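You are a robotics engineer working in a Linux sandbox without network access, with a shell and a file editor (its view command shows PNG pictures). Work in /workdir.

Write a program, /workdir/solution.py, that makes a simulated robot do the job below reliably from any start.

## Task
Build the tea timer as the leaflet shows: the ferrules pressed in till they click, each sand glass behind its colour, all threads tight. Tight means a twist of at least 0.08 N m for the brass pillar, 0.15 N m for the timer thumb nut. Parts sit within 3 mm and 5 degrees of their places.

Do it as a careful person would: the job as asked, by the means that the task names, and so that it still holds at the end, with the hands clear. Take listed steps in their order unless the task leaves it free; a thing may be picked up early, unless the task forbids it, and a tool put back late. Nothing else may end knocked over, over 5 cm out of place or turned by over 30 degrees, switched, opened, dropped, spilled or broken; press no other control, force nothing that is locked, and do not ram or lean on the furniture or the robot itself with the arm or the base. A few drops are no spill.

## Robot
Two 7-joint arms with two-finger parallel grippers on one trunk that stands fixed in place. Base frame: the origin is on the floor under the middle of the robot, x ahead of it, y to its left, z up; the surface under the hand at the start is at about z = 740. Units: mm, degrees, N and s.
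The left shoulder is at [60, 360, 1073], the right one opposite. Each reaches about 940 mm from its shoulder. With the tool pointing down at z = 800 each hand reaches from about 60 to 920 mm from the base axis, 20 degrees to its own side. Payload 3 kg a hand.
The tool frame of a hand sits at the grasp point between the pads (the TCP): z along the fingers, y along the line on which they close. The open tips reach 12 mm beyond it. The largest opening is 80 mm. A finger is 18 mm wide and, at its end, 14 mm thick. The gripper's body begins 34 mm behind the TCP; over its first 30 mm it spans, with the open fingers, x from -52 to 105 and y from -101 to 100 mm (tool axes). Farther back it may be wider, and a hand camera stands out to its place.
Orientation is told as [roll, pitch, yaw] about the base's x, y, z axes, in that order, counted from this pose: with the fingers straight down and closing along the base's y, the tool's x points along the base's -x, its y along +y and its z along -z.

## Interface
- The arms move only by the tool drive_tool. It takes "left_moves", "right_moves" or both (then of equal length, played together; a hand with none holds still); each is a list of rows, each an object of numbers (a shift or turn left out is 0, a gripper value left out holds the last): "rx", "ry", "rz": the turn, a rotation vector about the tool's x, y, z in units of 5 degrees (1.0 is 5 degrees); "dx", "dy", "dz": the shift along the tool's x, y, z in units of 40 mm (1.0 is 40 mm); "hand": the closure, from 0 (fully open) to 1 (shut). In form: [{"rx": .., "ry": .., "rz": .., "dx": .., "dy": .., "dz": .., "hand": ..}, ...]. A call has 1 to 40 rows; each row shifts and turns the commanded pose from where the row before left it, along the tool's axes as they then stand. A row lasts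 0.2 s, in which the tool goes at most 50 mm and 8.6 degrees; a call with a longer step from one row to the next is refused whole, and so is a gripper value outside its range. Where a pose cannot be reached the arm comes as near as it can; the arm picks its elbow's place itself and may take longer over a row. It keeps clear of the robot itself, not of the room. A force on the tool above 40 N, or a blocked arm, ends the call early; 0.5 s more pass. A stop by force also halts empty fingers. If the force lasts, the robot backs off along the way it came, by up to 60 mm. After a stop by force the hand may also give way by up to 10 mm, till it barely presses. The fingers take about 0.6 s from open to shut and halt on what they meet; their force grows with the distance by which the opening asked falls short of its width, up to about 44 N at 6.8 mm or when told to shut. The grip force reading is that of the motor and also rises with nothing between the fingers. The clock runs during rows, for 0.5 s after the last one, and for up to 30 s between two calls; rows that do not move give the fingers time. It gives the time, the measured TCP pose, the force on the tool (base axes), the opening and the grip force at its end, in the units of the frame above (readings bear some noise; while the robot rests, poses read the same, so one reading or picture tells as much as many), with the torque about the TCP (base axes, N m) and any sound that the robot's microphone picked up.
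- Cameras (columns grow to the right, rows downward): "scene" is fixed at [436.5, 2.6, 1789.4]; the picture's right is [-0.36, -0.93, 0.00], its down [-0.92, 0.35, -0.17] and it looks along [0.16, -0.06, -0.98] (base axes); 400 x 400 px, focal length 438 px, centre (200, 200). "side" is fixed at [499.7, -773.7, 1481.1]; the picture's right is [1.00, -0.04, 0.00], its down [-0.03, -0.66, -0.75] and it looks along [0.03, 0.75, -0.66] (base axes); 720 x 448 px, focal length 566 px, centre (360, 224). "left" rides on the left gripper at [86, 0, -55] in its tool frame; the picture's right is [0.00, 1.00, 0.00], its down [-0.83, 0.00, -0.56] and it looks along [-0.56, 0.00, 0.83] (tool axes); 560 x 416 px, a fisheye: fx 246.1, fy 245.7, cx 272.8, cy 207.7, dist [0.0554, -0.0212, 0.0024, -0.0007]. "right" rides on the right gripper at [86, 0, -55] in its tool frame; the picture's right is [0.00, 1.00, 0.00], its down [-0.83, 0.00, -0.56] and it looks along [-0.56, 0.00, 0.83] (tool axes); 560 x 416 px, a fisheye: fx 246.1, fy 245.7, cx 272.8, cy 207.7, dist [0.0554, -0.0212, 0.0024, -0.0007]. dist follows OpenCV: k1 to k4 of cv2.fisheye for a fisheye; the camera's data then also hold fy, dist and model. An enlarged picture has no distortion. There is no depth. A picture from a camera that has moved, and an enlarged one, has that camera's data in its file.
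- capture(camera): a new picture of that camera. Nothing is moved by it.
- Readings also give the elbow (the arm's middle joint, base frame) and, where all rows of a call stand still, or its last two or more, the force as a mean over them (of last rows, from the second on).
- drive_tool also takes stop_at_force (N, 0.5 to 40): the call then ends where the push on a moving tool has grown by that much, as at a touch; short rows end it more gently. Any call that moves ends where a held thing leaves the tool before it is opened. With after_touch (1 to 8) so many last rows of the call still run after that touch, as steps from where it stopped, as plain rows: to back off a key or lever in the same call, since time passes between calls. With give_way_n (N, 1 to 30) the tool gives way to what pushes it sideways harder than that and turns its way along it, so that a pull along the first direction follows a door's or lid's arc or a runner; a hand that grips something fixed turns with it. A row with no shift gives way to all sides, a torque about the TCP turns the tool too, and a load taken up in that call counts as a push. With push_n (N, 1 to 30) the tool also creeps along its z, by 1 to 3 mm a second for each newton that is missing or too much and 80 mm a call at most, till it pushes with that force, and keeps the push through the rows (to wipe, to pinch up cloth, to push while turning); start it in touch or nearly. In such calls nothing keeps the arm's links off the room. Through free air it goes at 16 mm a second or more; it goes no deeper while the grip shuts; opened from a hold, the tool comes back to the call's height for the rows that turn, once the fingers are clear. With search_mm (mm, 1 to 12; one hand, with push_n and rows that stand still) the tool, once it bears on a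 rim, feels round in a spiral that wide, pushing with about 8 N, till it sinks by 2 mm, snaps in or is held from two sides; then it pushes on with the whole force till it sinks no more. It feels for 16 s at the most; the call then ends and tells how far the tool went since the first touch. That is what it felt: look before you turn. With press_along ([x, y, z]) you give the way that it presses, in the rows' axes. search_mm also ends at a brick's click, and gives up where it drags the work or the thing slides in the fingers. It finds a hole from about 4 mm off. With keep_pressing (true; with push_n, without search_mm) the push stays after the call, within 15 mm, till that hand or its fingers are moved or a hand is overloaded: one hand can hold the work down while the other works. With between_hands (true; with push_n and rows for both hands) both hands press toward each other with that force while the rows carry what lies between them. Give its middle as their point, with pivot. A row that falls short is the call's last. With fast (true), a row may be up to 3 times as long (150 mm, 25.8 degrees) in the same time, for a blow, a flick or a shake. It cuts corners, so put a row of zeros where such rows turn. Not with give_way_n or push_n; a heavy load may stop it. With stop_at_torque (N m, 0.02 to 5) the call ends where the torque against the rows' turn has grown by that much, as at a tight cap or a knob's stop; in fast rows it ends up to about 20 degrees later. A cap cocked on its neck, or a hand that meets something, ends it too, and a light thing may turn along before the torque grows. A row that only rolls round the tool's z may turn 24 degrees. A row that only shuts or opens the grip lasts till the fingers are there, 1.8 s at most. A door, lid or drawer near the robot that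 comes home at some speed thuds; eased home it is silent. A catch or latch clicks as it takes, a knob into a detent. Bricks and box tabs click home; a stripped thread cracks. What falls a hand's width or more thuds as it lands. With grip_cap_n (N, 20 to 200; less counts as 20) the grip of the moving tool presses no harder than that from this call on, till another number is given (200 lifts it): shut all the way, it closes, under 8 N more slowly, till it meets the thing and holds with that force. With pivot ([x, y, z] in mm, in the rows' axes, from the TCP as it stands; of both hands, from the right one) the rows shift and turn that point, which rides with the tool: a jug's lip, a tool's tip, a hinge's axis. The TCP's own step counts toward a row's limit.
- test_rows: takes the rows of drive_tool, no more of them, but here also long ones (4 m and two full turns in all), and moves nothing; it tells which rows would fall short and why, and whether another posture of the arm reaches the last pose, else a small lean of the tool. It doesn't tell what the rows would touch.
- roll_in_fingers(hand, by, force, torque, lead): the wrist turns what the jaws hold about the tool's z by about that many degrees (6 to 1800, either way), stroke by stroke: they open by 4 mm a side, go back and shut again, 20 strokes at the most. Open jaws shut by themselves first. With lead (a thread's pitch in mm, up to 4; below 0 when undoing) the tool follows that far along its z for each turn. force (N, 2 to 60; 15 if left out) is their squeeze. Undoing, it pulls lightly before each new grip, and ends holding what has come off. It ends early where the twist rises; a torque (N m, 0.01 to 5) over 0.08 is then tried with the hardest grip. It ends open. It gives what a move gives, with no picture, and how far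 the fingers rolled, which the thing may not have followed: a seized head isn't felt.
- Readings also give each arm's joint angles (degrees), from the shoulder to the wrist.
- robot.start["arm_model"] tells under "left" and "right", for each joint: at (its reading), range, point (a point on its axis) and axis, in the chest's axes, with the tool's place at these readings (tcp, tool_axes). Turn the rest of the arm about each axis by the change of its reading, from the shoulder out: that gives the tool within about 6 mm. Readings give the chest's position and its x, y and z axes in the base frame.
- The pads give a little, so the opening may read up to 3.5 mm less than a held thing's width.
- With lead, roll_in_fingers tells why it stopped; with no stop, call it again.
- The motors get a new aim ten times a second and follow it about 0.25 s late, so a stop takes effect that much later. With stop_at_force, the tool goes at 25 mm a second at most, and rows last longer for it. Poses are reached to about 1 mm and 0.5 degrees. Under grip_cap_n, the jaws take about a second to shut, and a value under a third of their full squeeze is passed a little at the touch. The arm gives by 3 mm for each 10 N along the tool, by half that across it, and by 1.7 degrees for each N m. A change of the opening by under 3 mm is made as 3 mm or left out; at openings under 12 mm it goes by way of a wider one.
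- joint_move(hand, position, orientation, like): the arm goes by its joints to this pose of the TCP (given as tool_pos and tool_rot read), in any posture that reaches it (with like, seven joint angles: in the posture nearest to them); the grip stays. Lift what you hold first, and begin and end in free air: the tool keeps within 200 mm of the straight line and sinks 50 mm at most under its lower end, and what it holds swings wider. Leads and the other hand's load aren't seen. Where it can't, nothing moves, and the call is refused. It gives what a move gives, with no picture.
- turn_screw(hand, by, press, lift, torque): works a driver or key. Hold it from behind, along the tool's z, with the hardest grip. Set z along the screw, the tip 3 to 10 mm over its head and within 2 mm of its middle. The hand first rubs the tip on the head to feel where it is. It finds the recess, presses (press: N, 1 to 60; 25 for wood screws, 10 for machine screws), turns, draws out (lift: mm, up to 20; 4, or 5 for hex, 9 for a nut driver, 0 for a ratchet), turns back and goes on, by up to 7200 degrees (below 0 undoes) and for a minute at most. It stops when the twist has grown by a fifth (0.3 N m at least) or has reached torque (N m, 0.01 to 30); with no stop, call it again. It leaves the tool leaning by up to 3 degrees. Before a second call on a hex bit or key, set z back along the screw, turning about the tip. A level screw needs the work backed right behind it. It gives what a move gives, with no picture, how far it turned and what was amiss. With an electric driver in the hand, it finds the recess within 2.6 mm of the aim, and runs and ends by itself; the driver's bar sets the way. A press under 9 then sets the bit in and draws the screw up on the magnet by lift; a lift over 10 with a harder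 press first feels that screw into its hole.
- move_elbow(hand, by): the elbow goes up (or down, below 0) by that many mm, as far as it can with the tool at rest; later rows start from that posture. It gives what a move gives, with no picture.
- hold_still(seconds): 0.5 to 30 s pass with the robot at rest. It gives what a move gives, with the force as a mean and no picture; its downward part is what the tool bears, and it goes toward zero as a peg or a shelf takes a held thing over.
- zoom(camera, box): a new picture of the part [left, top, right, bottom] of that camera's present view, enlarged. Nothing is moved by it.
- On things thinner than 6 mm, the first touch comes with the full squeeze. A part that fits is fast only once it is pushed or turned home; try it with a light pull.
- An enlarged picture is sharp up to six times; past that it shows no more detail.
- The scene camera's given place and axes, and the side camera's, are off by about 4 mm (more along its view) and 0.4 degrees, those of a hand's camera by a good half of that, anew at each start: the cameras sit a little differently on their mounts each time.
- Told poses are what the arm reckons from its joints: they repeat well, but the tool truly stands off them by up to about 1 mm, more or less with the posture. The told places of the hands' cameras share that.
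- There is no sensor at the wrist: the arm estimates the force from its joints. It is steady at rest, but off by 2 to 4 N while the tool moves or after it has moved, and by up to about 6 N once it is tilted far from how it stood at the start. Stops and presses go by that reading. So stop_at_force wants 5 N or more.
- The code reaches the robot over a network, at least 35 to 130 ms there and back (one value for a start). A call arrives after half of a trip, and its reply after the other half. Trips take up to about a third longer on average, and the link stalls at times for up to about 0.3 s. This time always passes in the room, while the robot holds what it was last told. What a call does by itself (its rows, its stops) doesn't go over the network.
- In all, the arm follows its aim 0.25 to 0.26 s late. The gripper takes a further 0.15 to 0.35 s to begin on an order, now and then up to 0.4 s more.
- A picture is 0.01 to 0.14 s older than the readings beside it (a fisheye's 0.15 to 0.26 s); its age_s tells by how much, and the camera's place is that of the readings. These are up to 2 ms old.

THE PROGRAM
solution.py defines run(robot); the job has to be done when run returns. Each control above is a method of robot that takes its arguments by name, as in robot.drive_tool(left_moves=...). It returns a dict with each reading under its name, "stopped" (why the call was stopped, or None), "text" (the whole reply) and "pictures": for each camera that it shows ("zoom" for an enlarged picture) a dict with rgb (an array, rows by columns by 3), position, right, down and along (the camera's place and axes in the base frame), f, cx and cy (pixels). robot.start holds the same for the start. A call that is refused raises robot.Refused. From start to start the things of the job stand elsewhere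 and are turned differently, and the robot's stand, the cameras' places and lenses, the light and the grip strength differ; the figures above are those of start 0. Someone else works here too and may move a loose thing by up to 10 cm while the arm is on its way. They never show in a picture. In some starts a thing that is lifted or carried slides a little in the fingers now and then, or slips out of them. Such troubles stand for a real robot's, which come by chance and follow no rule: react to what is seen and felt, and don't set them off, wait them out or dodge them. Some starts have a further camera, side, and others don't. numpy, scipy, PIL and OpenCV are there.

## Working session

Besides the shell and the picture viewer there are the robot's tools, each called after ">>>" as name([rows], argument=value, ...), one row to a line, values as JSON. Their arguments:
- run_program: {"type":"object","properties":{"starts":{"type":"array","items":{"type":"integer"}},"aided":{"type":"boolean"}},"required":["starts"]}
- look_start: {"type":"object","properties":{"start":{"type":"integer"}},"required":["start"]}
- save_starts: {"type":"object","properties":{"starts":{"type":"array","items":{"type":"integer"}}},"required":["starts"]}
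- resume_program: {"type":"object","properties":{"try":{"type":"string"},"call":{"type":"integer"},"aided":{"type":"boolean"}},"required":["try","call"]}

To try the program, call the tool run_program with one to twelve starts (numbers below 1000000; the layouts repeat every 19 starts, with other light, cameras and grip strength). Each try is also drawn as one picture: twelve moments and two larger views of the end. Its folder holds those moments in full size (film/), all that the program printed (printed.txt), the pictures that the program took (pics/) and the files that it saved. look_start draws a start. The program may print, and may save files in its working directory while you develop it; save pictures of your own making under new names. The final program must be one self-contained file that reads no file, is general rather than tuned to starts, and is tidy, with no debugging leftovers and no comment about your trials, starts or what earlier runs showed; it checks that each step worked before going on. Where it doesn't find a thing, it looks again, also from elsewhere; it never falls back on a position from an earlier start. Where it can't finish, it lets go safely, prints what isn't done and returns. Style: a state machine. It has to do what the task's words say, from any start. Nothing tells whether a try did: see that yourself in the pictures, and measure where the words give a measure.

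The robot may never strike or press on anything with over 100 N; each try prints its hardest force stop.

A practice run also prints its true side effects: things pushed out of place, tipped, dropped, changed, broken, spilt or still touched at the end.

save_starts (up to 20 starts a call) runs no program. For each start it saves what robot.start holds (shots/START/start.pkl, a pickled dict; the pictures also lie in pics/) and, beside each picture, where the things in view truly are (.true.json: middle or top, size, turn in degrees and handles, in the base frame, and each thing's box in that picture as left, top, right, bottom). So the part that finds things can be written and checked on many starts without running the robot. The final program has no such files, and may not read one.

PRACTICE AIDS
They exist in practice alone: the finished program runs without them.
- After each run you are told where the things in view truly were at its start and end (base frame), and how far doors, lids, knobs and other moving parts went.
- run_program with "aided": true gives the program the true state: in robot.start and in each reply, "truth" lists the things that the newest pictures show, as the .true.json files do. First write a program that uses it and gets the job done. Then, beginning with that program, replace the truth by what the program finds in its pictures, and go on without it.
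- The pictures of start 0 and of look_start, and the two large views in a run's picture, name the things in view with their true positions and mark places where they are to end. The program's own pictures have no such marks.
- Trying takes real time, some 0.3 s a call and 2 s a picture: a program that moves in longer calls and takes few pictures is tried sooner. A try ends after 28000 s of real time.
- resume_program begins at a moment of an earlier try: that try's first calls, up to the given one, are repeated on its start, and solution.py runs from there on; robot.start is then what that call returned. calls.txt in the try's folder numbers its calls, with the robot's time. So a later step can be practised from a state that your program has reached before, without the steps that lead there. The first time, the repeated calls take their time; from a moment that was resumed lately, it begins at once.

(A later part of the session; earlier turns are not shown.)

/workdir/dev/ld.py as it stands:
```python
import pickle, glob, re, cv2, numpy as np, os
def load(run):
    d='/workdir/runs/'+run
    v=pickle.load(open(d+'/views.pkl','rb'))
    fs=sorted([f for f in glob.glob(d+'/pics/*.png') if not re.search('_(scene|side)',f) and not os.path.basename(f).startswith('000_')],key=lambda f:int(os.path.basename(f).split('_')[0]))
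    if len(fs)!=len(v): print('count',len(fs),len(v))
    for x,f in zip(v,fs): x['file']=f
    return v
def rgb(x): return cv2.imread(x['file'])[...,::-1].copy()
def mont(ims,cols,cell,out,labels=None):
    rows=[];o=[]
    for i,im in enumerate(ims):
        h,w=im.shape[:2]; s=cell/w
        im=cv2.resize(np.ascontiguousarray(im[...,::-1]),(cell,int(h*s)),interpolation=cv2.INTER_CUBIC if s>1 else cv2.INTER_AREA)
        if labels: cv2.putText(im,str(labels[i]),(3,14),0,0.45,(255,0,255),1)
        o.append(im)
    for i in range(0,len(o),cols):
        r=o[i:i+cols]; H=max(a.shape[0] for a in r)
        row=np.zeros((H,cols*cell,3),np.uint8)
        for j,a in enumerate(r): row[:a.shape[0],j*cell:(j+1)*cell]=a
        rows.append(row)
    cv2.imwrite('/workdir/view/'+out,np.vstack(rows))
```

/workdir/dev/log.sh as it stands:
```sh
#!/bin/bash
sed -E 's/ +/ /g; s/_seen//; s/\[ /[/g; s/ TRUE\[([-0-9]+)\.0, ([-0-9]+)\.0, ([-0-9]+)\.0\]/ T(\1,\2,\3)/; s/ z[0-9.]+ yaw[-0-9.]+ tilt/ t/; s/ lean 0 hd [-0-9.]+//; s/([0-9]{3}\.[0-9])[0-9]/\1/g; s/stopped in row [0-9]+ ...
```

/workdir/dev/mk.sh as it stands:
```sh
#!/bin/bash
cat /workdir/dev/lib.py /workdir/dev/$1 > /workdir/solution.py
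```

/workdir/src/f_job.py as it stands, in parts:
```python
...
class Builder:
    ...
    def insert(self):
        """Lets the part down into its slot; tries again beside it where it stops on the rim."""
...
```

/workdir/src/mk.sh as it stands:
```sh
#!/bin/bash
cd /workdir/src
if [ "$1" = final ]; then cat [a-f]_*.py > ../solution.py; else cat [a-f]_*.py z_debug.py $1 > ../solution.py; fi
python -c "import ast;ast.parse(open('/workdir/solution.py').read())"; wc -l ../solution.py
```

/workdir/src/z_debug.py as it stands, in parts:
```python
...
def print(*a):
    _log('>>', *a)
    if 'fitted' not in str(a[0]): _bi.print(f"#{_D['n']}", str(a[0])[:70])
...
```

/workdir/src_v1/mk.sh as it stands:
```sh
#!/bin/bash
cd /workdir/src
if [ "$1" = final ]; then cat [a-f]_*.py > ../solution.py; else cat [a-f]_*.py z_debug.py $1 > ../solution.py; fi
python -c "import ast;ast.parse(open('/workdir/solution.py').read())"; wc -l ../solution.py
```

```bash
cd /workdir; src/mk.sh; dev/log.sh 025_start22 | awk '/#5[5-9][0-9]/{f=1} f' | cut -c1-210 | head -26; echo; dev/log.sh 025_start25 | awk '/#24[0-9]/{f=1} f' | grep -v calibrate | cut -c1-230 | head -30
```

```text
1830 ../solution.py
 #550 1043 drive p[485.4, 6.1, 1013.9] F[0.1, -1.0, -0.9] gap 79.9 ['heard: thud, thud']
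>> align: TEST DROP pillar
 #576 1083s survey: base(575,-40) bar(392,-197) ferru(600,50) ferru(544,163) ferru(581,310) green(687,164) red g(673,217) yello(698,110) nut(754,-160) nut(643,-327) board(657,-206) holde(686,164) pilla(500,-340
 #576 1083s calibrate: CHOOSE
 #576 1083s choose: EXAMINE
 #588 examine_views: None sc0.11 T(500,-341,794) t0
>> examine: no pillar lies where one was thought to be
 #612 1143s survey: base(575,-40) bar(392,-197) ferru(600,50) ferru(544,163) ferru(581,310) green(687,164) red g(673,217) yello(698,110) nut(754,-160) nut(643,-327) board(657,-206) holde(686,164) pilla(500,-340
 #612 1143s calibrate: CHOOSE
 #612 1143s choose: EXAMINE
 #624 examine_views: None sc0.10 T(500,-341,794) t0
>> examine: no pillar lies where one was thought to be
 #649 1200s survey: base(575,-40) bar(392,-197) ferru(600,50) ferru(544,163) ferru(581,310) green(687,164) red g(673,217) yello(698,110) nut(754,-160) nut(643,-327) board(657,-206) holde(686,164) pilla(500,-340
 #649 1200s calibrate: CHOOSE
 #649 1200s choose: EXAMINE
 #661 examine_views: pillar mid[370.8 198.1 749.3 ] z750.0 lean 91 hd 35.9 T(371,197,749) t90 sc0.79
 #661 1222s choose: RESCUE
 #668 1245s lift: left cost 4 at [392.6 214.0 757.5 ] [0. 45.36 35.92] gap 17.3
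 #670 held: foot [51.56 0. 62.91] -> [51.66 -0.34 64.87] turn [0.74 -0.58 0. ] gap 17.3 mid[368.8 197.5 909.3] sc[0.84 0.78 0.56 0.48] T(370,197,910) t90
 #689 1286s set_down: [420. 120. 740.] [-0.8 -36.4 -40.1]
 #689 1286s choose: EXAMINE
>> examine: the left arm did not arrive
>> survey: the left arm did not arrive
>> survey: the left arm did not arrive
>> survey: the left arm did not arrive
>> survey: the left arm did not arrive

 #242 held: foot [0.41 -0. 80.38] -> [0.3 -0.86 80.45] turn [0.4 -0.05 0. ] gap 17.4 mid[423.8 44.08 956.9] sc[0.85 0.72 0.5 0.45] T(423,45,957) t0
 #246 430 drive p[418.0, 41.3, 820.4] F[1.0, 0.7, -2.2] gap 17.4 TOUCH row 31 
 #248 433s set_down: [420. 40. 740.] [0.5 0.3 70. ]
>> TEST OK pillar
 #248 433s choose: pillar -78.0 right cost 0 angles [0. 0. 25.] open 32
 #253 standing: pillar mid[787.0 -321.8 803.9] z749.9 T(787,-320,804) t0 sc0.82
 #258 449 drive p[787.1, -321.7, 930.1] F[-0.8, -0.1, 0.7] gap 0.0 the held thing left the tool; the commanded pose is now the measured one 
>> grasp: the part slipped out of the right hand
 #284 482s survey: base(724,-76) bar(526,-198) ferru(606,101) ferru(535,-41) ferru(567,175) green(721,158) red g(726,212) yello(712,103) nut(636,-217) nut(623,-409) board(776,-282) holde(720,158) pilla(420,40) leafl(1000,-80) pill
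 #284 482s choose: EXAMINE
 #296 examine_views: None sc0.03 T(795,-335,807) t19
>> examine: no pillar lies where one was thought to be
 #320 542s survey: base(724,-76) bar(526,-198) ferru(606,101) ferru(535,-41) ferru(567,175) green(721,158) red g(726,212) yello(712,103) nut(636,-217) nut(623,-409) board(776,-282) holde(720,158) pilla(420,40) leafl(1000,-80) pill
 #320 542s choose: EXAMINE
 #332 examine_views: pillar mid[795.0 -336.3 805.6] z754.7 lean 19 hd -60.1 T(795,-335,807) t19 sc0.78
 #332 566s choose: pillar -78.0 right cost 3 angles [18.65 4.88 15.8 ] open 32
 #336 standing: pillar mid[795.1 -336.4 805.9] z754.9 lean 19 hd -60.1 T(795,-335,807) t19 sc0.84
 #343 589 drive p[783.5, -313.9, 988.9] F[-1.6, -1.6, -0.8] gap 80.0 ['heard: thud']
>> align: TEST DROP pillar
 #369 626s survey: base(724,-76) bar(526,-198) ferru(606,101) ferru(535,-41) ferru(567,175) green(721,158) red g(726,212) yello(712,103) nut(636,-217) nut(623,-409) board(776,-282) holde(720,158) pilla(420,40) leafl(1000,-80) pill
 #369 626s choose: EXAMINE
 #381 examine_views: pillar mid[906.9 -315.5 749.0] z749.2 lean 90 hd -61.4 T(906,-314,749) t90 sc0.83
 #381 649s choose: RESCUE
>> rescue: the fallen pillar cannot be reached
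 #406 685s survey: base(724,-76) bar(526,-198) ferru(606,101) ferru(535,-41) ferru(567,175) green(721,158) red g(726,212) yello(712,103) nut(636,-217) nut(623,-409) board(776,-282) holde(720,158) pilla(420,40) leafl(1000,-80) pill
 #406 685s choose: EXAMINE
 #419 examine_views: None sc0.20 T(417,40,794) t0
>> examine: no pillar lies where one was thought to be
 #443 743s survey: base(724,-76) bar(526,-198) ferru(606,101) ferru(535,-41) ferru(567,175) green(721,158) red g(726,212) yello(712,103) nut(636,-217) nut(623,-409) board(776,-282) holde(720,158) pilla(420,40) leafl(1000,-80) pill
 #443 743s choose: EXAMINE
```

```bash
cd /workdir; sed -n 675,700p runs/025_start22/calls.txt | tr '\n' ';'; python - <<'EOF'
import sys; sys.path.insert(0,'/workdir/dev')
from ld import *
np.set_printoptions(precision=2,suppress=True)
for x in load('025_start22')[-5:]: print(x['n'],x['side'],x['state'],x['hand'][0],x['hand'][1][:,0],x['hand'][1][:,2],x['stray'] and x['stray'][1])
EOF
ls runs/025_start22/film
```

```text
675 1260.0 s drive_tool;676 1261.4 s drive_tool;677 1265.5 s drive_tool;678 1270.7 s drive_tool;679 1272.1 s drive_tool;680 1273.5 s drive_tool;681 1274.9 s drive_tool;682 1276.3 s drive_tool;683 1277.5 s drive_tool;684 1278.6 s drive_tool;685 1279.5 s drive_tool;686 1281.0 s drive_tool;687 1282.0 s drive_tool;688 1284.2 s drive_tool;689 1285.8 s drive_tool;690 1286.8 s drive_tool;691 1288.7 s drive_tool;692 1289.5 s drive_tool;693 1290.7 s drive_tool;694 1291.5 s drive_tool;695 1293.1 s drive_tool;696 1294.6 s drive_tool;697 1295.6 s drive_tool;698 1296.8 s drive_tool;699 1297.6 s drive_tool;700 1298.5 s drive_tool;652 left examine [352.8 140.4 912.8] [-0.45 -0.89 -0.  ] [-0.  0. -1.] [327.15 169.66 767.35]
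655 left examine [368.9 195.3 915.5] [-0.93  0.37 -0.  ] [ 0. -0. -1.] [327.15 169.66 767.35]
658 left examine [399.8 259.5 915.5] [0.37 0.93 0.  ] [-0.  0. -1.] [327.15 169.66 767.35]
661 left examine [435.  175.2 915.4] [ 0.93 -0.37 -0.  ] [ 0.    0.01 -1.  ] [327.15 169.66 767.35]
670 left rescue [392.  214.1 918.3] [-0.57 -0.41  0.71] [-0.58 -0.42 -0.7 ] [327.09 166.49 749.99]
00_0s.png
01_36s.png
02_103s.png
03_150s.png
04_254s.png
05_353s.png
06_522s.png
07_718s.png
08_857s.png
09_1002s.png
10_1174s.png
11_1321s.png
```

```bash
cd /workdir; ls; ls src dev; wc -l src/*.py; cat src/mk.sh; cat src/d_arm.py
```

```text
dev
pics
runs
shots
solution.py
src
src_v1
start0
view
dev:
b1.py
b2.py
common.py
drop.py
drop2.py
e1.py
e2.py
e3.py
e4.py
e5.py
e6.py
ex1.py
ex2.py
ex3.py
ex4.py
f1.py
h1.py
h2.py
h3.py
i1.py
i2.py
kin.py
lay.py
ld.py
lib.py
log.sh
m.py
mk.sh
mont.py
n1.py
n2.py
p1.py
p2.py
p3.py
r1.py
r2.py
r3.py
s1.py
show.py
sol.py
sub.py
sv1.py
sv2.py
sv3.py
sv4.py
t1.py
t2.py
times.sh
v1.py
v2.py
v3.py
v4.py
v5.py
vis.py
w1.py
w2.py
w3.py
x1.py

src:
a_head.py
b_vision.py
c_kit.py
d_arm.py
e_plan.py
f_job.py
mk.sh
z_debug.py
   57 src/a_head.py
  248 src/b_vision.py
  435 src/c_kit.py
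  184 src/d_arm.py
  326 src/e_plan.py
  478 src/f_job.py
  102 src/z_debug.py
 1830 total
#!/bin/bash
cd /workdir/src
if [ "$1" = final ]; then cat [a-f]_*.py > ../solution.py; else cat [a-f]_*.py z_debug.py $1 > ../solution.py; fi
python -c "import ast;ast.parse(open('/workdir/solution.py').read())"; wc -l ../solution.py


# ---------------------------------------------------------------- the arms

CLEAR_HEIGHT = 915.0  # at this height of the TCP, the upright hand passes over everything


class Trouble(Exception):
    """A step did not go as planned."""


def tool_axes(angles):
    return Rotation.from_euler("xyz", angles, degrees=True).as_matrix() @ TOOL_DOWN


def tool_angles(axes, yaw):
    """Roll, pitch and yaw of the tool, with the yaw counted on from the given one."""
    angles = Rotation.from_matrix(axes @ TOOL_DOWN).as_euler("xyz", degrees=True)
    angles[2] = yaw + wrap(angles[2] - yaw)
    return angles


def rows_between(start, end, step, swing):
    """Rows from one pose (place and angles) to another, of at most `step` mm and `swing` degrees."""
    count = max(1, math.ceil(np.linalg.norm(end[0] - start[0]) / step),
                math.ceil(np.abs(end[1] - start[1]).sum() / swing))
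    path = zip(np.linspace(start[0], end[0], count + 1), tool_axes(np.linspace(start[1], end[1], count + 1)))
    values = [np.r_[(p1 - p0) @ r0 / 40, turn_vector(r0.T @ r1) / 5] for (p0, r0), (p1, r1) in itertools.pairwise(path)]
    return [dict(zip(("dx", "dy", "dz", "rx", "ry", "rz"), row.tolist())) for row in values]


def closure(opening):
    return 1 - min(opening, 80) / 80


class Arm:
    """One arm with its gripper and camera. Each move is reckoned from the measured pose."""

    def __init__(self, robot, side):
        self.robot, self.side = robot, side
        self.sign = 1 if side == "left" else -1
        start = robot.start
        self.shoulder = (np.array(start["chest position"])
                         + np.array(start["arm_model"][side]["point"][1]) @ np.array(start["chest axes"]))
        self.mount, self.calibrated, self.white = np.zeros(6), False, None
        self.clicks, self.shut = 0, False
        self.setbacks = []  # the places and yaws at which something went wrong in the present step
        self.read(start)
        self.aim, self.aim_angles = self.place, self.angles
        self.lens = Camera(start["pictures"][side])
        self.lens.eye = (self.lens.eye - self.place) @ self.axes
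        self.lens.axes = self.lens.axes @ self.axes

    def read(self, reply):
        self.place = np.array(reply[self.side + "_tool_pos"], float)
        self.axes = tool_axes(reply[self.side + "_tool_rot"])
        wrist = reply[self.side + "_joint angles"][6]
        self.angles = tool_angles(self.axes, heading(self.place - self.shoulder) + self.sign * wrist)
        self.gap = reply[self.side + "_finger_gap"]
        self.clicks += sum(line.startswith("heard") and ("snap" in line or "click" in line)
                           for line in reply["text"].splitlines())
        return reply

    @property
    def holds(self):
        return self.shut and self.gap > 3

    def drive(self, rows, **options):
        """Plays rows; returns why they were stopped, or None."""
        for first in range(0, len(rows), 40):
            reply = self.robot.drive_tool(**{self.side + "_moves": rows[first:first + 40]}, **options)
            stopped = self.read(reply)["stopped"]
            if stopped and "left the tool" in stopped:
                raise Trouble(f"the part slipped out of the {self.side} hand")
            if stopped:
                return stopped
        return None

    def move(self, place, angles=None, step=35.0, opening=None, **options):
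        """Goes in a straight line; returns why it was stopped, or None."""
        self.aim = np.array(place, float)
        self.aim_angles = self.aim_angles if angles is None else np.array(angles, float)
        rows = rows_between((self.place, self.angles), (self.aim, self.aim_angles), step, 8)
        if opening is not None:
            rows[0]["hand"], self.shut = closure(opening), False
        return self.drive(rows, **options)

    def go(self, place, angles=None, **options):
        """A move through free air, which has to arrive."""
        for _ in range(2):
            stopped = self.move(place, angles, **options)
            if stopped:
                raise Trouble(f"the {self.side} arm was stopped: {stopped}")
            if np.linalg.norm(self.place - place) < 5:
                return
        raise Trouble(f"the {self.side} arm did not arrive")

    def rise(self, height, step=35.0):
        """Goes straight up to a height, if it is lower."""
        if self.place[2] < height - 3:
            self.go(at_height(self.place, height), self.angles, step=step)

    def travel(self, place, angles, opening=None):
        """Goes up to the height of `place` first, then across."""
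        self.rise(place[2])
        self.go(place, angles, opening=opening)

    def lower(self, place, angles=None):
        """A move near other things, which ends at a touch."""
        if self.move(place, angles, step=5, stop_at_force=9):
            self.go(place, angles, step=3, stop_at_force=7)

    def feel_down(self, height, force=6.0, step=1.5):
        """Sinks slowly to a height; returns whether something stopped it."""
        return bool(self.move(at_height(self.aim, height), step=step, stop_at_force=force))

    def land(self, height):
        """Sinks till the hand is stopped at about this height, or twice at the same greater one."""
        before = math.inf
        while height + 1.5 < self.place[2] < before - 1:
            before = self.place[2]
            self.feel_down(height - 3)

    def reaches(self, *poses):
        """Whether the arm can go through these poses (place and angles) from where it is."""
        path = itertools.pairwise([(self.place, self.angles), *poses])
        rows = [row for start, end in path for row in rows_between(start, end, 200, 45)]
        return "every row is in reach" in self.robot.test_rows(**{self.side + "_moves": rows})["text"]

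    def fingers(self, opening, squeeze=200.0):
        self.shut = opening == 0
        self.drive([{"hand": closure(opening)}, {}], grip_cap_n=squeeze)

    def roll(self, angle, torque):
        """Screws by strokes; returns how far the fingers rolled, and whether the twist was reached."""
        reply = self.read(self.robot.roll_in_fingers(hand=self.side, by=angle, force=20, torque=torque,
                                                     lead=math.copysign(1, angle)))
        self.shut, self.aim, self.aim_angles = False, self.place, self.angles
        return reply["fingers rolled"], "torque asked" in (reply["stopped"] or "")

    def twist(self, torque):
        """Turns on by a short stroke with the hardest grip; returns whether the twist was reached."""
        opening, angles = self.gap, self.angles
        self.fingers(0)
        stopped = self.drive([{"rz": 0.3}] * 24, stop_at_torque=torque)
        self.fingers(opening)
        self.move(self.place, angles)
        return "torque grew" in (stopped or "")

    def look(self, points=None, margin=0.0):
        """The hand camera's whole picture, or an enlarged one of these points."""
        self.drive([{}])
        if points is None:
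            picture = self.robot.capture(camera=self.side)["pictures"][self.side]
        else:
            local = (points - self.place) @ self.axes
            pixels = self.lens.project(local)
            extra = (margin * self.lens.f[0] / np.linalg.norm(local - self.lens.eye, axis=1))[:, None]
            low, high = (pixels - extra).min(0), (pixels + extra).max(0)
            half = np.clip((high - low).max() / 2, 46, self.lens.size.min() / 2 - 1)
            middle = np.clip((low + high) / 2, half + 0.5, self.lens.size - half - 0.5)
            box = np.r_[middle - half, middle + half].tolist()
            picture = self.robot.zoom(camera=self.side, box=box)["pictures"]["zoom"]
        view = View(picture, self.white, (self.place, self.axes, self.gap)).remount(self.mount)
        self.white = view.white
        return view

    def look_round(self, points, margin, tour, stand_off=0.0):
        """Looks at the points from each height and wrist angle of the tour."""
        middle, views = points.mean(0), []
        for height, wrist in tour:
            yaw = heading(middle - self.shoulder) + self.sign * wrist
            out = (middle - stand_off * about_z(yaw)[:, 0] - self.shoulder) * [1, 1, 0]
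            spot = self.shoulder + unit(out) * np.clip(np.linalg.norm(out), 350, 750)
            angles = [0, 0, heading(out) + self.sign * np.clip(self.sign * (yaw - heading(out)), -185, 100)]
            self.travel(at_height(spot, max(height, CLEAR_HEIGHT)), angles, opening=80)
            if height < CLEAR_HEIGHT:
                self.lower(at_height(spot, height))
            views.append(self.look(points, margin))
        return views

    def park(self):
        self.rise(CLEAR_HEIGHT + 30)
        self.go([420, 520 * self.sign, 1030], [0, 0, 0])
```

```bash
cd /workdir; cat src/f_job.py
```

```text
# ---------------------------------------------------------------- the job

class State(enum.Enum):
    SURVEY = enum.auto()
    CALIBRATE = enum.auto()
    MOVE_BASE = enum.auto()
    CHOOSE = enum.auto()
    EXAMINE = enum.auto()
    RESCUE = enum.auto()
    FIND = enum.auto()
    GRASP = enum.auto()
    SET_ASIDE = enum.auto()
    ALIGN = enum.auto()
    INSERT = enum.auto()
    INSPECT = enum.auto()
    SCREW = enum.auto()
    PRESS = enum.auto()
    RECOVER = enum.auto()
    FINISH = enum.auto()
    END = enum.auto()


SURVEY_SPOTS = ((430, 260), (680, 300), (600, 40))
MOST_TROUBLES = 10  # in one step of the leaflet
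MOST_STATES = 120   # in one step of the leaflet
# Where a part is tried beside its slot's middle, along the tool's x and y. The camera is least sure of x.
BESIDE = sorted(grid(np.arange(-3, 4.0), 0.9 * np.arange(-2, 3)), key=lambda p: math.hypot(p[0], 1.5 * p[1]))[1:21]


class Builder:
    """The state machine: each state is a method that returns the next state."""

    def __init__(self, robot):
        self.robot = robot
        self.arms = [Arm(robot, side) for side in ("right", "left")]
        self.steps = leaflet_steps()
        self.base, self.loose, self.shunned = None, [], []
        self.arm = self.plan = self.hold = self.stray = None
        self.surveys = self.base_moves = self.troubles = self.states = self.misses = self.clicks = 0
        self.fastened = self.in_slot = False

    def run(self):
        state = State.SURVEY
        while state is not State.END:
            self.states += 1
            try:
                following = getattr(self, state.name.lower())()
            except (Trouble, self.robot.Refused) as trouble:
                print(f"{state.name.lower()}: {trouble}")
                self.troubles += 1
                following = State.RECOVER
            given_up = self.troubles > MOST_TROUBLES or self.states > MOST_STATES
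            state = State.END if state is State.FINISH else State.FINISH if given_up else following

    # What is known

    @property
    def step(self):
        return next((step for step in self.steps if not step.done), None)

    def fitted(self, base=None):
        return [step.on(base or self.base) for step in self.steps if step.done]

    def others(self, thing=None):
        return [t for t in self.loose if t is not thing] + [self.base] + self.fitted()

    def held(self):
        arm = self.arm
        return Thing(self.plan.thing.name, arm.place + arm.axes @ self.hold.foot, arm.axes @ self.hold.axes)

    def carry_height(self, angles):
        """The TCP's height at which the hand and its load pass over everything while turning to these angles."""
        path = tool_axes(np.linspace(self.arm.angles, angles, 5))
        depth = hand_depth(path, self.arm.gap).max()
        if self.hold is not None:
            depth = max(depth, -(path[:, 2] @ self.hold.foot).min())
        return CARRY_HEIGHT + depth

    # Shared moves

    def use(self, arm):
        """Gives the table to one arm."""
        if self.arm not in (None, arm):
            self.arm.park()
        self.arm = arm

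    def go_above(self, place, angles, opening=None):
        self.arm.travel(at_height(place, max(place[2], self.carry_height(angles))), angles, opening)

    def look_at_plan(self):
        """Brings the open hand to where its camera sees the planned grasp."""
        plan = self.plan
        self.use(plan.arm)
        self.go_above(plan.place + LOOK_RISE * UP, plan.angles, plan.opening)
        self.arm.lower(plan.place + LOOK_RISE * UP)

    def look_all_round(self, thing):
        """Close views of a thing from four sides."""
        tour = [(max(CLEAR_HEIGHT, thing.middle[2] + 150), wrist) for wrist in (95, 5, -85, -175)]
        return self.arm.look_round(thing.points(), thing.kind.range + 6, tour, stand_off=64)

    def close_in(self):
        """Brings the open hand down round the thing of the plan."""
        self.arm.lower(self.plan.place + 32 * UP, self.plan.angles)
        self.arm.lower(self.plan.place)

    def lift(self):
        self.loose = [thing for thing in self.loose if thing is not self.plan.thing]
        self.arm.rise(self.arm.place[2] + 26, step=4)
        self.arm.rise(self.carry_height(self.arm.angles), step=20)

    def bring(self, part, yaw):
        """Brings the held part down to stand as `part` does; the second move makes up for the first one's error."""
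        arm = self.arm
        place, angles = self.hold.pose(part, yaw)
        arm.lower(place + 5.5 * UP, angles)
        arm.lower(arm.place + part.place - self.held().place, arm.angles)

    def check_grip(self):
        if abs(self.arm.gap - self.plan.thing.kind.width) > 2.2:
            raise Trouble(f"the {self.plan.thing.name} is not in the fingers")

    def let_go(self, play=FINGER_PLAY):
        self.arm.fingers(self.arm.gap + play)
        self.hold = None

    def set_down(self):
        """Stands the held part on the open table."""
        arm, self.in_slot = self.arm, False
        arm.rise(self.carry_height(arm.angles), step=15)
        for plan in plan_rests(self.arms, arm, self.hold, self.plan.thing.name, self.others()):
            above = at_height(plan.place, self.carry_height(plan.angles))
            if arm.reaches((above, plan.angles), (plan.place, plan.angles)):
                self.go_above(plan.place, plan.angles)
                arm.lower(plan.place + 42 * UP)
                arm.land(plan.place[2] - 1)
                self.let_go(24)
                self.loose.append(plan.thing)
                arm.rise(arm.place[2] + 30, step=6)
                return
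        raise Trouble("there is no room to set the part down")

    def free_hand(self):
        """Sets down or lets go of what the working hand has, and raises it."""
        arm = self.arm
        if arm is not None:
            arm.drive([{}] * 3)
            if self.hold is not None and arm.holds:
                self.set_down()
            elif arm.shut:
                self.let_go()
            self.hold = None
            arm.rise(CLEAR_HEIGHT, step=12)

    def measure_base(self, extra=()):
        """Looks at the base from where the hand is; returns the view, which also holds `extra`."""
        view = self.arm.look(np.vstack([self.base.to_room(DOT_PLACES), *extra]), 18)
        base = base_seen(view, self.base)
        if base is None:
            raise Trouble("the base is not where it was")
        self.base = base
        return view

    def sight_base(self):
        """Measures the base from above the slot with the hand still empty, for a part that will hide the dots."""
        slot = plan_slot(self.plan.arm, self.plan.hold, self.step, self.base, self.others())
        if slot.cost < math.inf:
            self.use(slot.arm)
            self.go_above(slot.place, slot.angles, slot.opening)
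            self.measure_base()

    def measure_hold(self):
        """Looks at how the part sits in the fingers."""
        arm = self.arm
        view = arm.look(self.held().points(), 10)
        part = held_seen(view, self.held())
        if part is None:
            raise Trouble(f"the {self.plan.thing.name} is not seen in the hand")
        self.hold = Hold((part.place - arm.place) @ arm.axes, arm.axes.T @ part.axes)

    # States

    def survey(self):
        """Looks over the table from above, each time from other places."""
        shift = 45 * about_z(self.surveys * 137.0)[:, 0] * bool(self.surveys)
        self.surveys += 1
        for arm in self.arms:
            arm.park()
        views = [View(self.robot.capture(camera="scene")["pictures"]["scene"])]
        for arm in self.arms:
            for x, y in SURVEY_SPOTS:
                arm.go(shift + [x, y * arm.sign, 1010], [0, 0, shift[0] / 2], opening=80)
                views.append(arm.look())
            arm.park()
        self.arm = None
        placed = [step for step in self.steps if step.done or self.in_slot and step is self.step]
        wanted = {name: kind.count - sum(step.name == name for step in placed) for name, kind in KINDS.items()}
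        things = find_things(views, wanted, [self.base] + self.loose if self.base else [],
                             lambda base: [step.on(base) for step in placed], self.shunned)
        if not any(thing.name == "base" for thing in things):
            raise Trouble("the base is not seen")
        self.base = next(thing for thing in things if thing.name == "base")
        self.loose = [thing for thing in things if thing is not self.base]
        return State.CALIBRATE

    def calibrate(self):
        """Finds how the camera sits on each hand that can reach the base, from looks at the dots all round."""
        for arm in sorted(self.arms, key=lambda arm: -apart(arm.shoulder, self.base.place)):
            if not arm.calibrated and apart(arm.shoulder, self.base.place) < BASE_REACH + 5:
                dots, near = self.base.to_room(DOT_PLACES), cloud(self.others())
                near = near[np.linalg.norm((near - dots[1])[:, :2], axis=1) < 170]
                low = np.clip(near[:, 2].max() + 25, 850, CLEAR_HEIGHT)
                self.use(arm)
                views = arm.look_round(dots, 24, [(960, 5), (low, 95), (low, 5), (low, -85), (low, -175), (960, -175)])
                mount, base, error = calibrate(views, self.base)
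                if error > 0.5:
                    raise Trouble("the base's dots were not seen clearly")
                arm.mount, arm.calibrated, self.base = mount, True, base
        if self.in_slot:
            return State.INSPECT
        if self.steps[0].done or self.base_moves >= 3 or can_build(self.arms, self.steps, self.base, self.loose):
            return State.CHOOSE
        return State.MOVE_BASE

    def move_base(self):
        """Lifts the base by its outer sockets to where the arms have room and reach."""
        self.base_moves += 1
        move = plan_base_move(self.arms, self.steps, self.base, self.loose)
        if move is None:
            return State.CHOOSE
        arm, yaw, goal, lift = move
        side, middle = yaw - self.base.yaw, np.array([0, SLOT_LINE, 28.0])
        self.use(arm)
        self.go_above(self.base.to_room(middle), [0, 0, yaw], SOCKET_GRIP)
        arm.lower(self.base.to_room(middle) + 50 * UP)
        self.measure_base()
        grip = self.base.to_room(middle)
        arm.lower(grip + 16 * UP, [0, 0, yaw + wrap(self.base.yaw + side - yaw)])
        arm.lower(grip + 10 * UP)
        arm.feel_down(grip[2] - 4)
        if arm.place[2] > grip[2] + 1:
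            raise Trouble("the fingertips missed the sockets")
        arm.go(arm.place + 0.5 * UP)
        arm.fingers(0)
        height = arm.place[2]
        try:
            if abs(arm.gap - 52.3) > 2.5:
                raise Trouble("the base is not in the fingers")
            arm.rise(height + lift + 4, step=4)
            angles = arm.angles + [0, 0, wrap(goal.yaw - self.base.yaw)]
            arm.move(at_height(goal.to_room(middle), arm.aim[2]), angles, step=5, stop_at_force=12)
        finally:
            arm.move(at_height(arm.place, height - 3), [0, 0, arm.angles[2]], step=1.5, stop_at_force=10)
            arm.fingers(SOCKET_GRIP)
        arm.rise(height + 40, step=10)
        return State.SURVEY

    def choose(self):
        """Sees to stray parts first; then plans the next step of the leaflet."""
        if self.step is None:
            return State.FINISH
        self.stray = next((thing for thing in self.loose if thing.unsure or thing.fallen), None)
        if self.stray:
            return State.EXAMINE if self.stray.unsure else State.RESCUE
        self.plan = (plan_early_pick(self.arms, self.steps, self.base, self.loose)
                     or plan_transfer(self.arms, self.step, self.base, self.loose, self.fitted()))
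        if self.plan is None:
            raise Trouble(f"no {self.step.name} is seen within reach")
        self.misses, self.fastened, self.clicks = 0, False, sum(arm.clicks for arm in self.arms)
        return State.FIND

    def examine(self):
        """Looks at a stray part from all round, to learn how it lies."""
        guess = self.stray
        self.use(min(self.arms, key=lambda arm: apart(arm.shoulder, guess.place)
                     - 80 * arm.calibrated + 200 * overexposed(arm.white)))
        self.loose.remove(guess)
        thing = examine_views(self.look_all_round(guess), guess, self.others())
        if thing is None:
            self.shunned.append(guess.middle)
            raise Trouble(f"no {guess.name} lies where one was thought to be")
        self.loose.append(thing)
        return State.CHOOSE

    def rescue(self):
        """Takes a fallen part with a tilted hand, and sets it down with the hand tilted the other way."""
        thing = self.stray
        for plan in plan_rescues(self.arms, thing, self.others(thing))[:30]:
            self.use(plan.arm)
            self.arm.rise(CLEAR_HEIGHT)
            above = at_height(plan.place, max(plan.place[2] + 32, self.carry_height(plan.angles)))
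            if self.arm.reaches((above, plan.angles), (plan.place, plan.angles)):
                break
        else:
            self.loose.remove(thing)
            raise Trouble(f"the fallen {thing.name} cannot be reached")
        self.plan, thing.unsure = plan, True
        self.arm.travel(above, plan.angles, plan.opening)
        self.close_in()
        self.arm.fingers(0, thing.kind.squeeze)
        if not self.arm.holds:
            raise Trouble(f"the fallen {thing.name} is not in the fingers")
        self.hold = plan.hold
        upright = (self.arm.axes @ plan.hold.axes)[:, 2] @ thing.axes[:, 2] > 0.99
        self.lift()
        if upright and thing.kind.slender:
            self.measure_hold()
        self.set_down()
        return State.CHOOSE

    def find(self):
        """Goes above the part and measures where it stands."""
        guess = self.plan.thing
        if guess.name == self.step.name == "bar":
            self.sight_base()
        self.look_at_plan()
        thing = standing_seen(self.arm.look(guess.points(), 22), guess)
        if thing is None:
            guess.unsure = True
            return State.CHOOSE
        moved = apart(thing.place, guess.place)
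        self.plan.follow(thing)
        return State.CHOOSE if moved > 9 else State.GRASP

    def grasp(self):
        """Takes the part and lifts it clear."""
        arm, plan = self.arm, self.plan
        self.close_in()
        foot = (plan.thing.place - arm.place) @ arm.axes * [1, 0, 1]
        arm.fingers(0, plan.thing.kind.squeeze)
        self.check_grip()
        self.hold = Hold(foot, plan.hold.axes)
        self.lift()
        self.check_grip()
        return State.ALIGN if plan.thing.name == self.step.name else State.SET_ASIDE

    def set_aside(self):
        """Puts a part that was taken early where it can be reached later."""
        self.set_down()
        return State.CHOOSE

    def align(self):
        """Carries the part above its slot, and measures both."""
        arm, step = self.arm, self.step
        slot = plan_slot(arm, self.hold, step, self.base, self.others())
        if slot.cost == math.inf:
            raise Trouble(f"this arm cannot bring the {step.name} to its slot")
        above, self.plan.angles = step.on(self.base, CARRY_HEIGHT), slot.angles
        if step.name == "bar":
            across = self.base.axes[:, 1]
            above.place += math.copysign(70, (arm.shoulder - above.place) @ across) * across
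        self.go_above(*self.hold.pose(above, slot.angles[2]))
        self.check_grip()
        if step.name != "bar":
            self.measure_base()
        elif not glasses_seen(arm.look(cloud(self.fitted())), self.base):
            raise Trouble("the base is not where it was")
        self.measure_hold()
        self.in_slot = True
        if step.name == "bar":
            self.go_above(*self.hold.pose(step.on(self.base, CARRY_HEIGHT), slot.angles[2]))
        arm.lower(*self.hold.pose(step.on(self.base, step.entry + HOVER), slot.angles[2]))
        if step.name != "bar":
            self.measure_base()
        return State.INSERT

    def insert(self):
        """Lets the part down into its slot; tries again beside it where it stops on the rim."""
        arm, step, yaw = self.arm, self.step, self.plan.angles[2]
        full = step.entry - step.landed
        for beside in [(0, 0)] + BESIDE[self.misses:self.misses + 4]:
            part = step.on(self.base, step.entry + 3.5)
            part.place += about_z(yaw)[:, :2] @ beside
            self.bring(part, yaw)
            bottom = arm.place[2] - self.held().place[2] + step.landed
            arm.land(bottom)
            self.check_grip()
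            if arm.place[2] - bottom < max(full - 3.5, full / 2):
                self.let_go()
                return State.INSPECT
            arm.rise(bottom + full + HOVER, step=4)
        self.misses += 4
        if self.misses >= len(BESIDE):
            raise Trouble(f"the {step.name} does not go into its slot")
        return State.ALIGN

    def inspect(self):
        """Looks at the part in its slot, and decides what it still needs."""
        step = self.step
        plan = plan_visit(sorted(self.arms, key=lambda arm: arm is not self.arm), step, self.base, self.others())
        if plan is None:
            raise Trouble(f"the {step.name}'s slot is out of reach")
        self.plan = plan
        self.look_at_plan()
        views = [self.measure_base([step.on(self.base).points()])]
        part = sunk_seen(views, step, self.base)
        highest = step.home + 2.8 if step.torque and self.fastened else step.landed + 2.5
        if part is None or part.place[2] > highest:
            part = sunk_seen(views + self.look_all_round(step.on(self.base)), step, self.base)
            self.look_at_plan()
        if part is None:
            self.in_slot = False
            raise Trouble(f"the {step.name} is not in its slot")
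        if part.place[2] > step.landed + 2.5:
            self.in_slot, part.unsure = False, True
            self.loose.append(part)
            return State.CHOOSE
        plan.follow(step.on(self.base, part.place[2]))
        if step.torque and (not self.fastened or part.place[2] > highest):
            return State.SCREW
        if step.home < step.landed and not self.fastened:
            return State.PRESS
        step.done, self.in_slot, self.troubles, self.states = True, False, 0, 0
        for arm in self.arms:
            arm.setbacks.clear()
        print(f"{step.name} fitted")
        return State.CHOOSE

    def screw(self):
        """Turns a pillar or a nut down till it is tight; one that got tight too high is first turned back."""
        arm, step = self.arm, self.step
        self.close_in()
        arm.fingers(0)
        self.check_grip()
        if self.fastened:
            self.troubles += 1
            arm.roll(-540, 2 * step.torque)
        self.fastened, left = False, 360 * (step.landed - step.home + 2.5)
        while left > 0 and not self.fastened:
            rolled, tight = arm.roll(1800, step.torque)
            left -= max(rolled, 200)
            far_enough = left < 500  # it takes two of three signs: the strokes' stop, their sum, and a test
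            self.fastened = tight and far_enough or (tight or far_enough) and arm.twist(step.torque)
        if not self.fastened:
            raise Trouble(f"the {step.name} does not get tight")
        return State.INSPECT

    def press(self):
        """Presses a ferrule with the shut fingertips, harder each time, till it clicks."""
        arm, step = self.arm, self.step
        top = step.on(self.base, step.landed + KINDS[step.name].height + 12).place
        arm.fingers(0)
        arm.lower(top + 32 * UP)
        arm.lower(top + 4 * UP)
        for force, pace in ((25, 1.5), (38, 2.0), (40, 5.0)):
            if not self.fastened:
                arm.feel_down(top[2] - 22, force, pace)
                arm.go(top + 4 * UP, step=5)
            self.fastened = sum(arm.clicks for arm in self.arms) > self.clicks
        if not self.fastened:
            raise Trouble("the ferrule did not click")
        return State.INSPECT

    def recover(self):
        """Notes where it went wrong and frees the hand, so that the table can be looked over anew."""
        if self.arm is not None:
            self.arm.setbacks.append((self.arm.aim, self.arm.aim_angles[2]))
        self.free_hand()
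        return State.SURVEY

    def finish(self):
        """Tells what is left undone, and takes the hands away."""
        undone = [step.name for step in self.steps if not step.done]
        print("not done: " + ", ".join(undone) if undone else "the tea timer is built")
        try:
            self.free_hand()
        except (Trouble, self.robot.Refused):
            self.arm.feel_down(TABLE + TIP_ROOM, step=4)
            self.let_go()
        for arm in self.arms:
            arm.park()
        return State.END


def run(robot):
    Builder(robot).run()
```

```bash
cd /workdir; ls runs | tail -12; ls runs/025_start22; grep -n "" runs/025_start22/printed.txt | tail -40; sed -n 675,720p runs/025_start22/calls.txt | cut -c1-260
```

```text
024_start108
024_start109
024_start110
024_start111
024_start112
024_start113
024_start114
024_start119
025_start20
025_start22
025_start25
025_start9
calls.txt
film
film.png
log.txt
pics
printed.txt
solution.py
views.pkl
1:#88 align: TEST DROP pillar
2:#199 TEST OK
3:#212 align: TEST DROP pillar
4:#388 TEST OK
5:#401 align: TEST DROP pillar
6:#438 examine: no pillar lies where one was thought to be
7:#538 TEST OK
8:#551 align: TEST DROP pillar
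9:#588 examine: no pillar lies where one was thought to be
10:#624 examine: no pillar lies where one was thought to be
11:#692 examine: the left arm did not arrive
12:#697 survey: the left arm did not arrive
13:#701 survey: the left arm did not arrive
14:#705 survey: the left arm did not arrive
15:#709 survey: the left arm did not arrive
16:#713 survey: the left arm did not arrive
17:#717 survey: the left arm did not arrive
18:#721 survey: the left arm did not arrive
19:#721 not done: pillar
20:#725 finish: the left arm did not arrive
21:#725 END t=1321 undone 1 surveys 15 mem 284MB
675 1260.0 s drive_tool
676 1261.4 s drive_tool
677 1265.5 s drive_tool
678 1270.7 s drive_tool
679 1272.1 s drive_tool
680 1273.5 s drive_tool
681 1274.9 s drive_tool
682 1276.3 s drive_tool
683 1277.5 s drive_tool
684 1278.6 s drive_tool
685 1279.5 s drive_tool
686 1281.0 s drive_tool
687 1282.0 s drive_tool
688 1284.2 s drive_tool
689 1285.8 s drive_tool
690 1286.8 s drive_tool
691 1288.7 s drive_tool
692 1289.5 s drive_tool
693 1290.7 s drive_tool
694 1291.5 s drive_tool
695 1293.1 s drive_tool
696 1294.6 s drive_tool
697 1295.6 s drive_tool
698 1296.8 s drive_tool
699 1297.6 s drive_tool
700 1298.5 s drive_tool
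701 1299.3 s drive_tool
702 1300.5 s drive_tool
703 1301.3 s drive_tool
704 1302.1 s drive_tool
705 1302.9 s drive_tool
706 1304.1 s drive_tool
707 1304.9 s drive_tool
708 1305.7 s drive_tool
709 1306.5 s drive_tool
710 1307.7 s drive_tool
711 1308.5 s drive_tool
712 1309.3 s drive_tool
713 1310.1 s drive_tool
714 1311.3 s drive_tool
715 1312.1 s drive_tool
716 1312.9 s drive_tool
717 1313.7 s drive_tool
718 1314.9 s drive_tool
719 1315.7 s drive_tool
720 1316.5 s drive_tool
```

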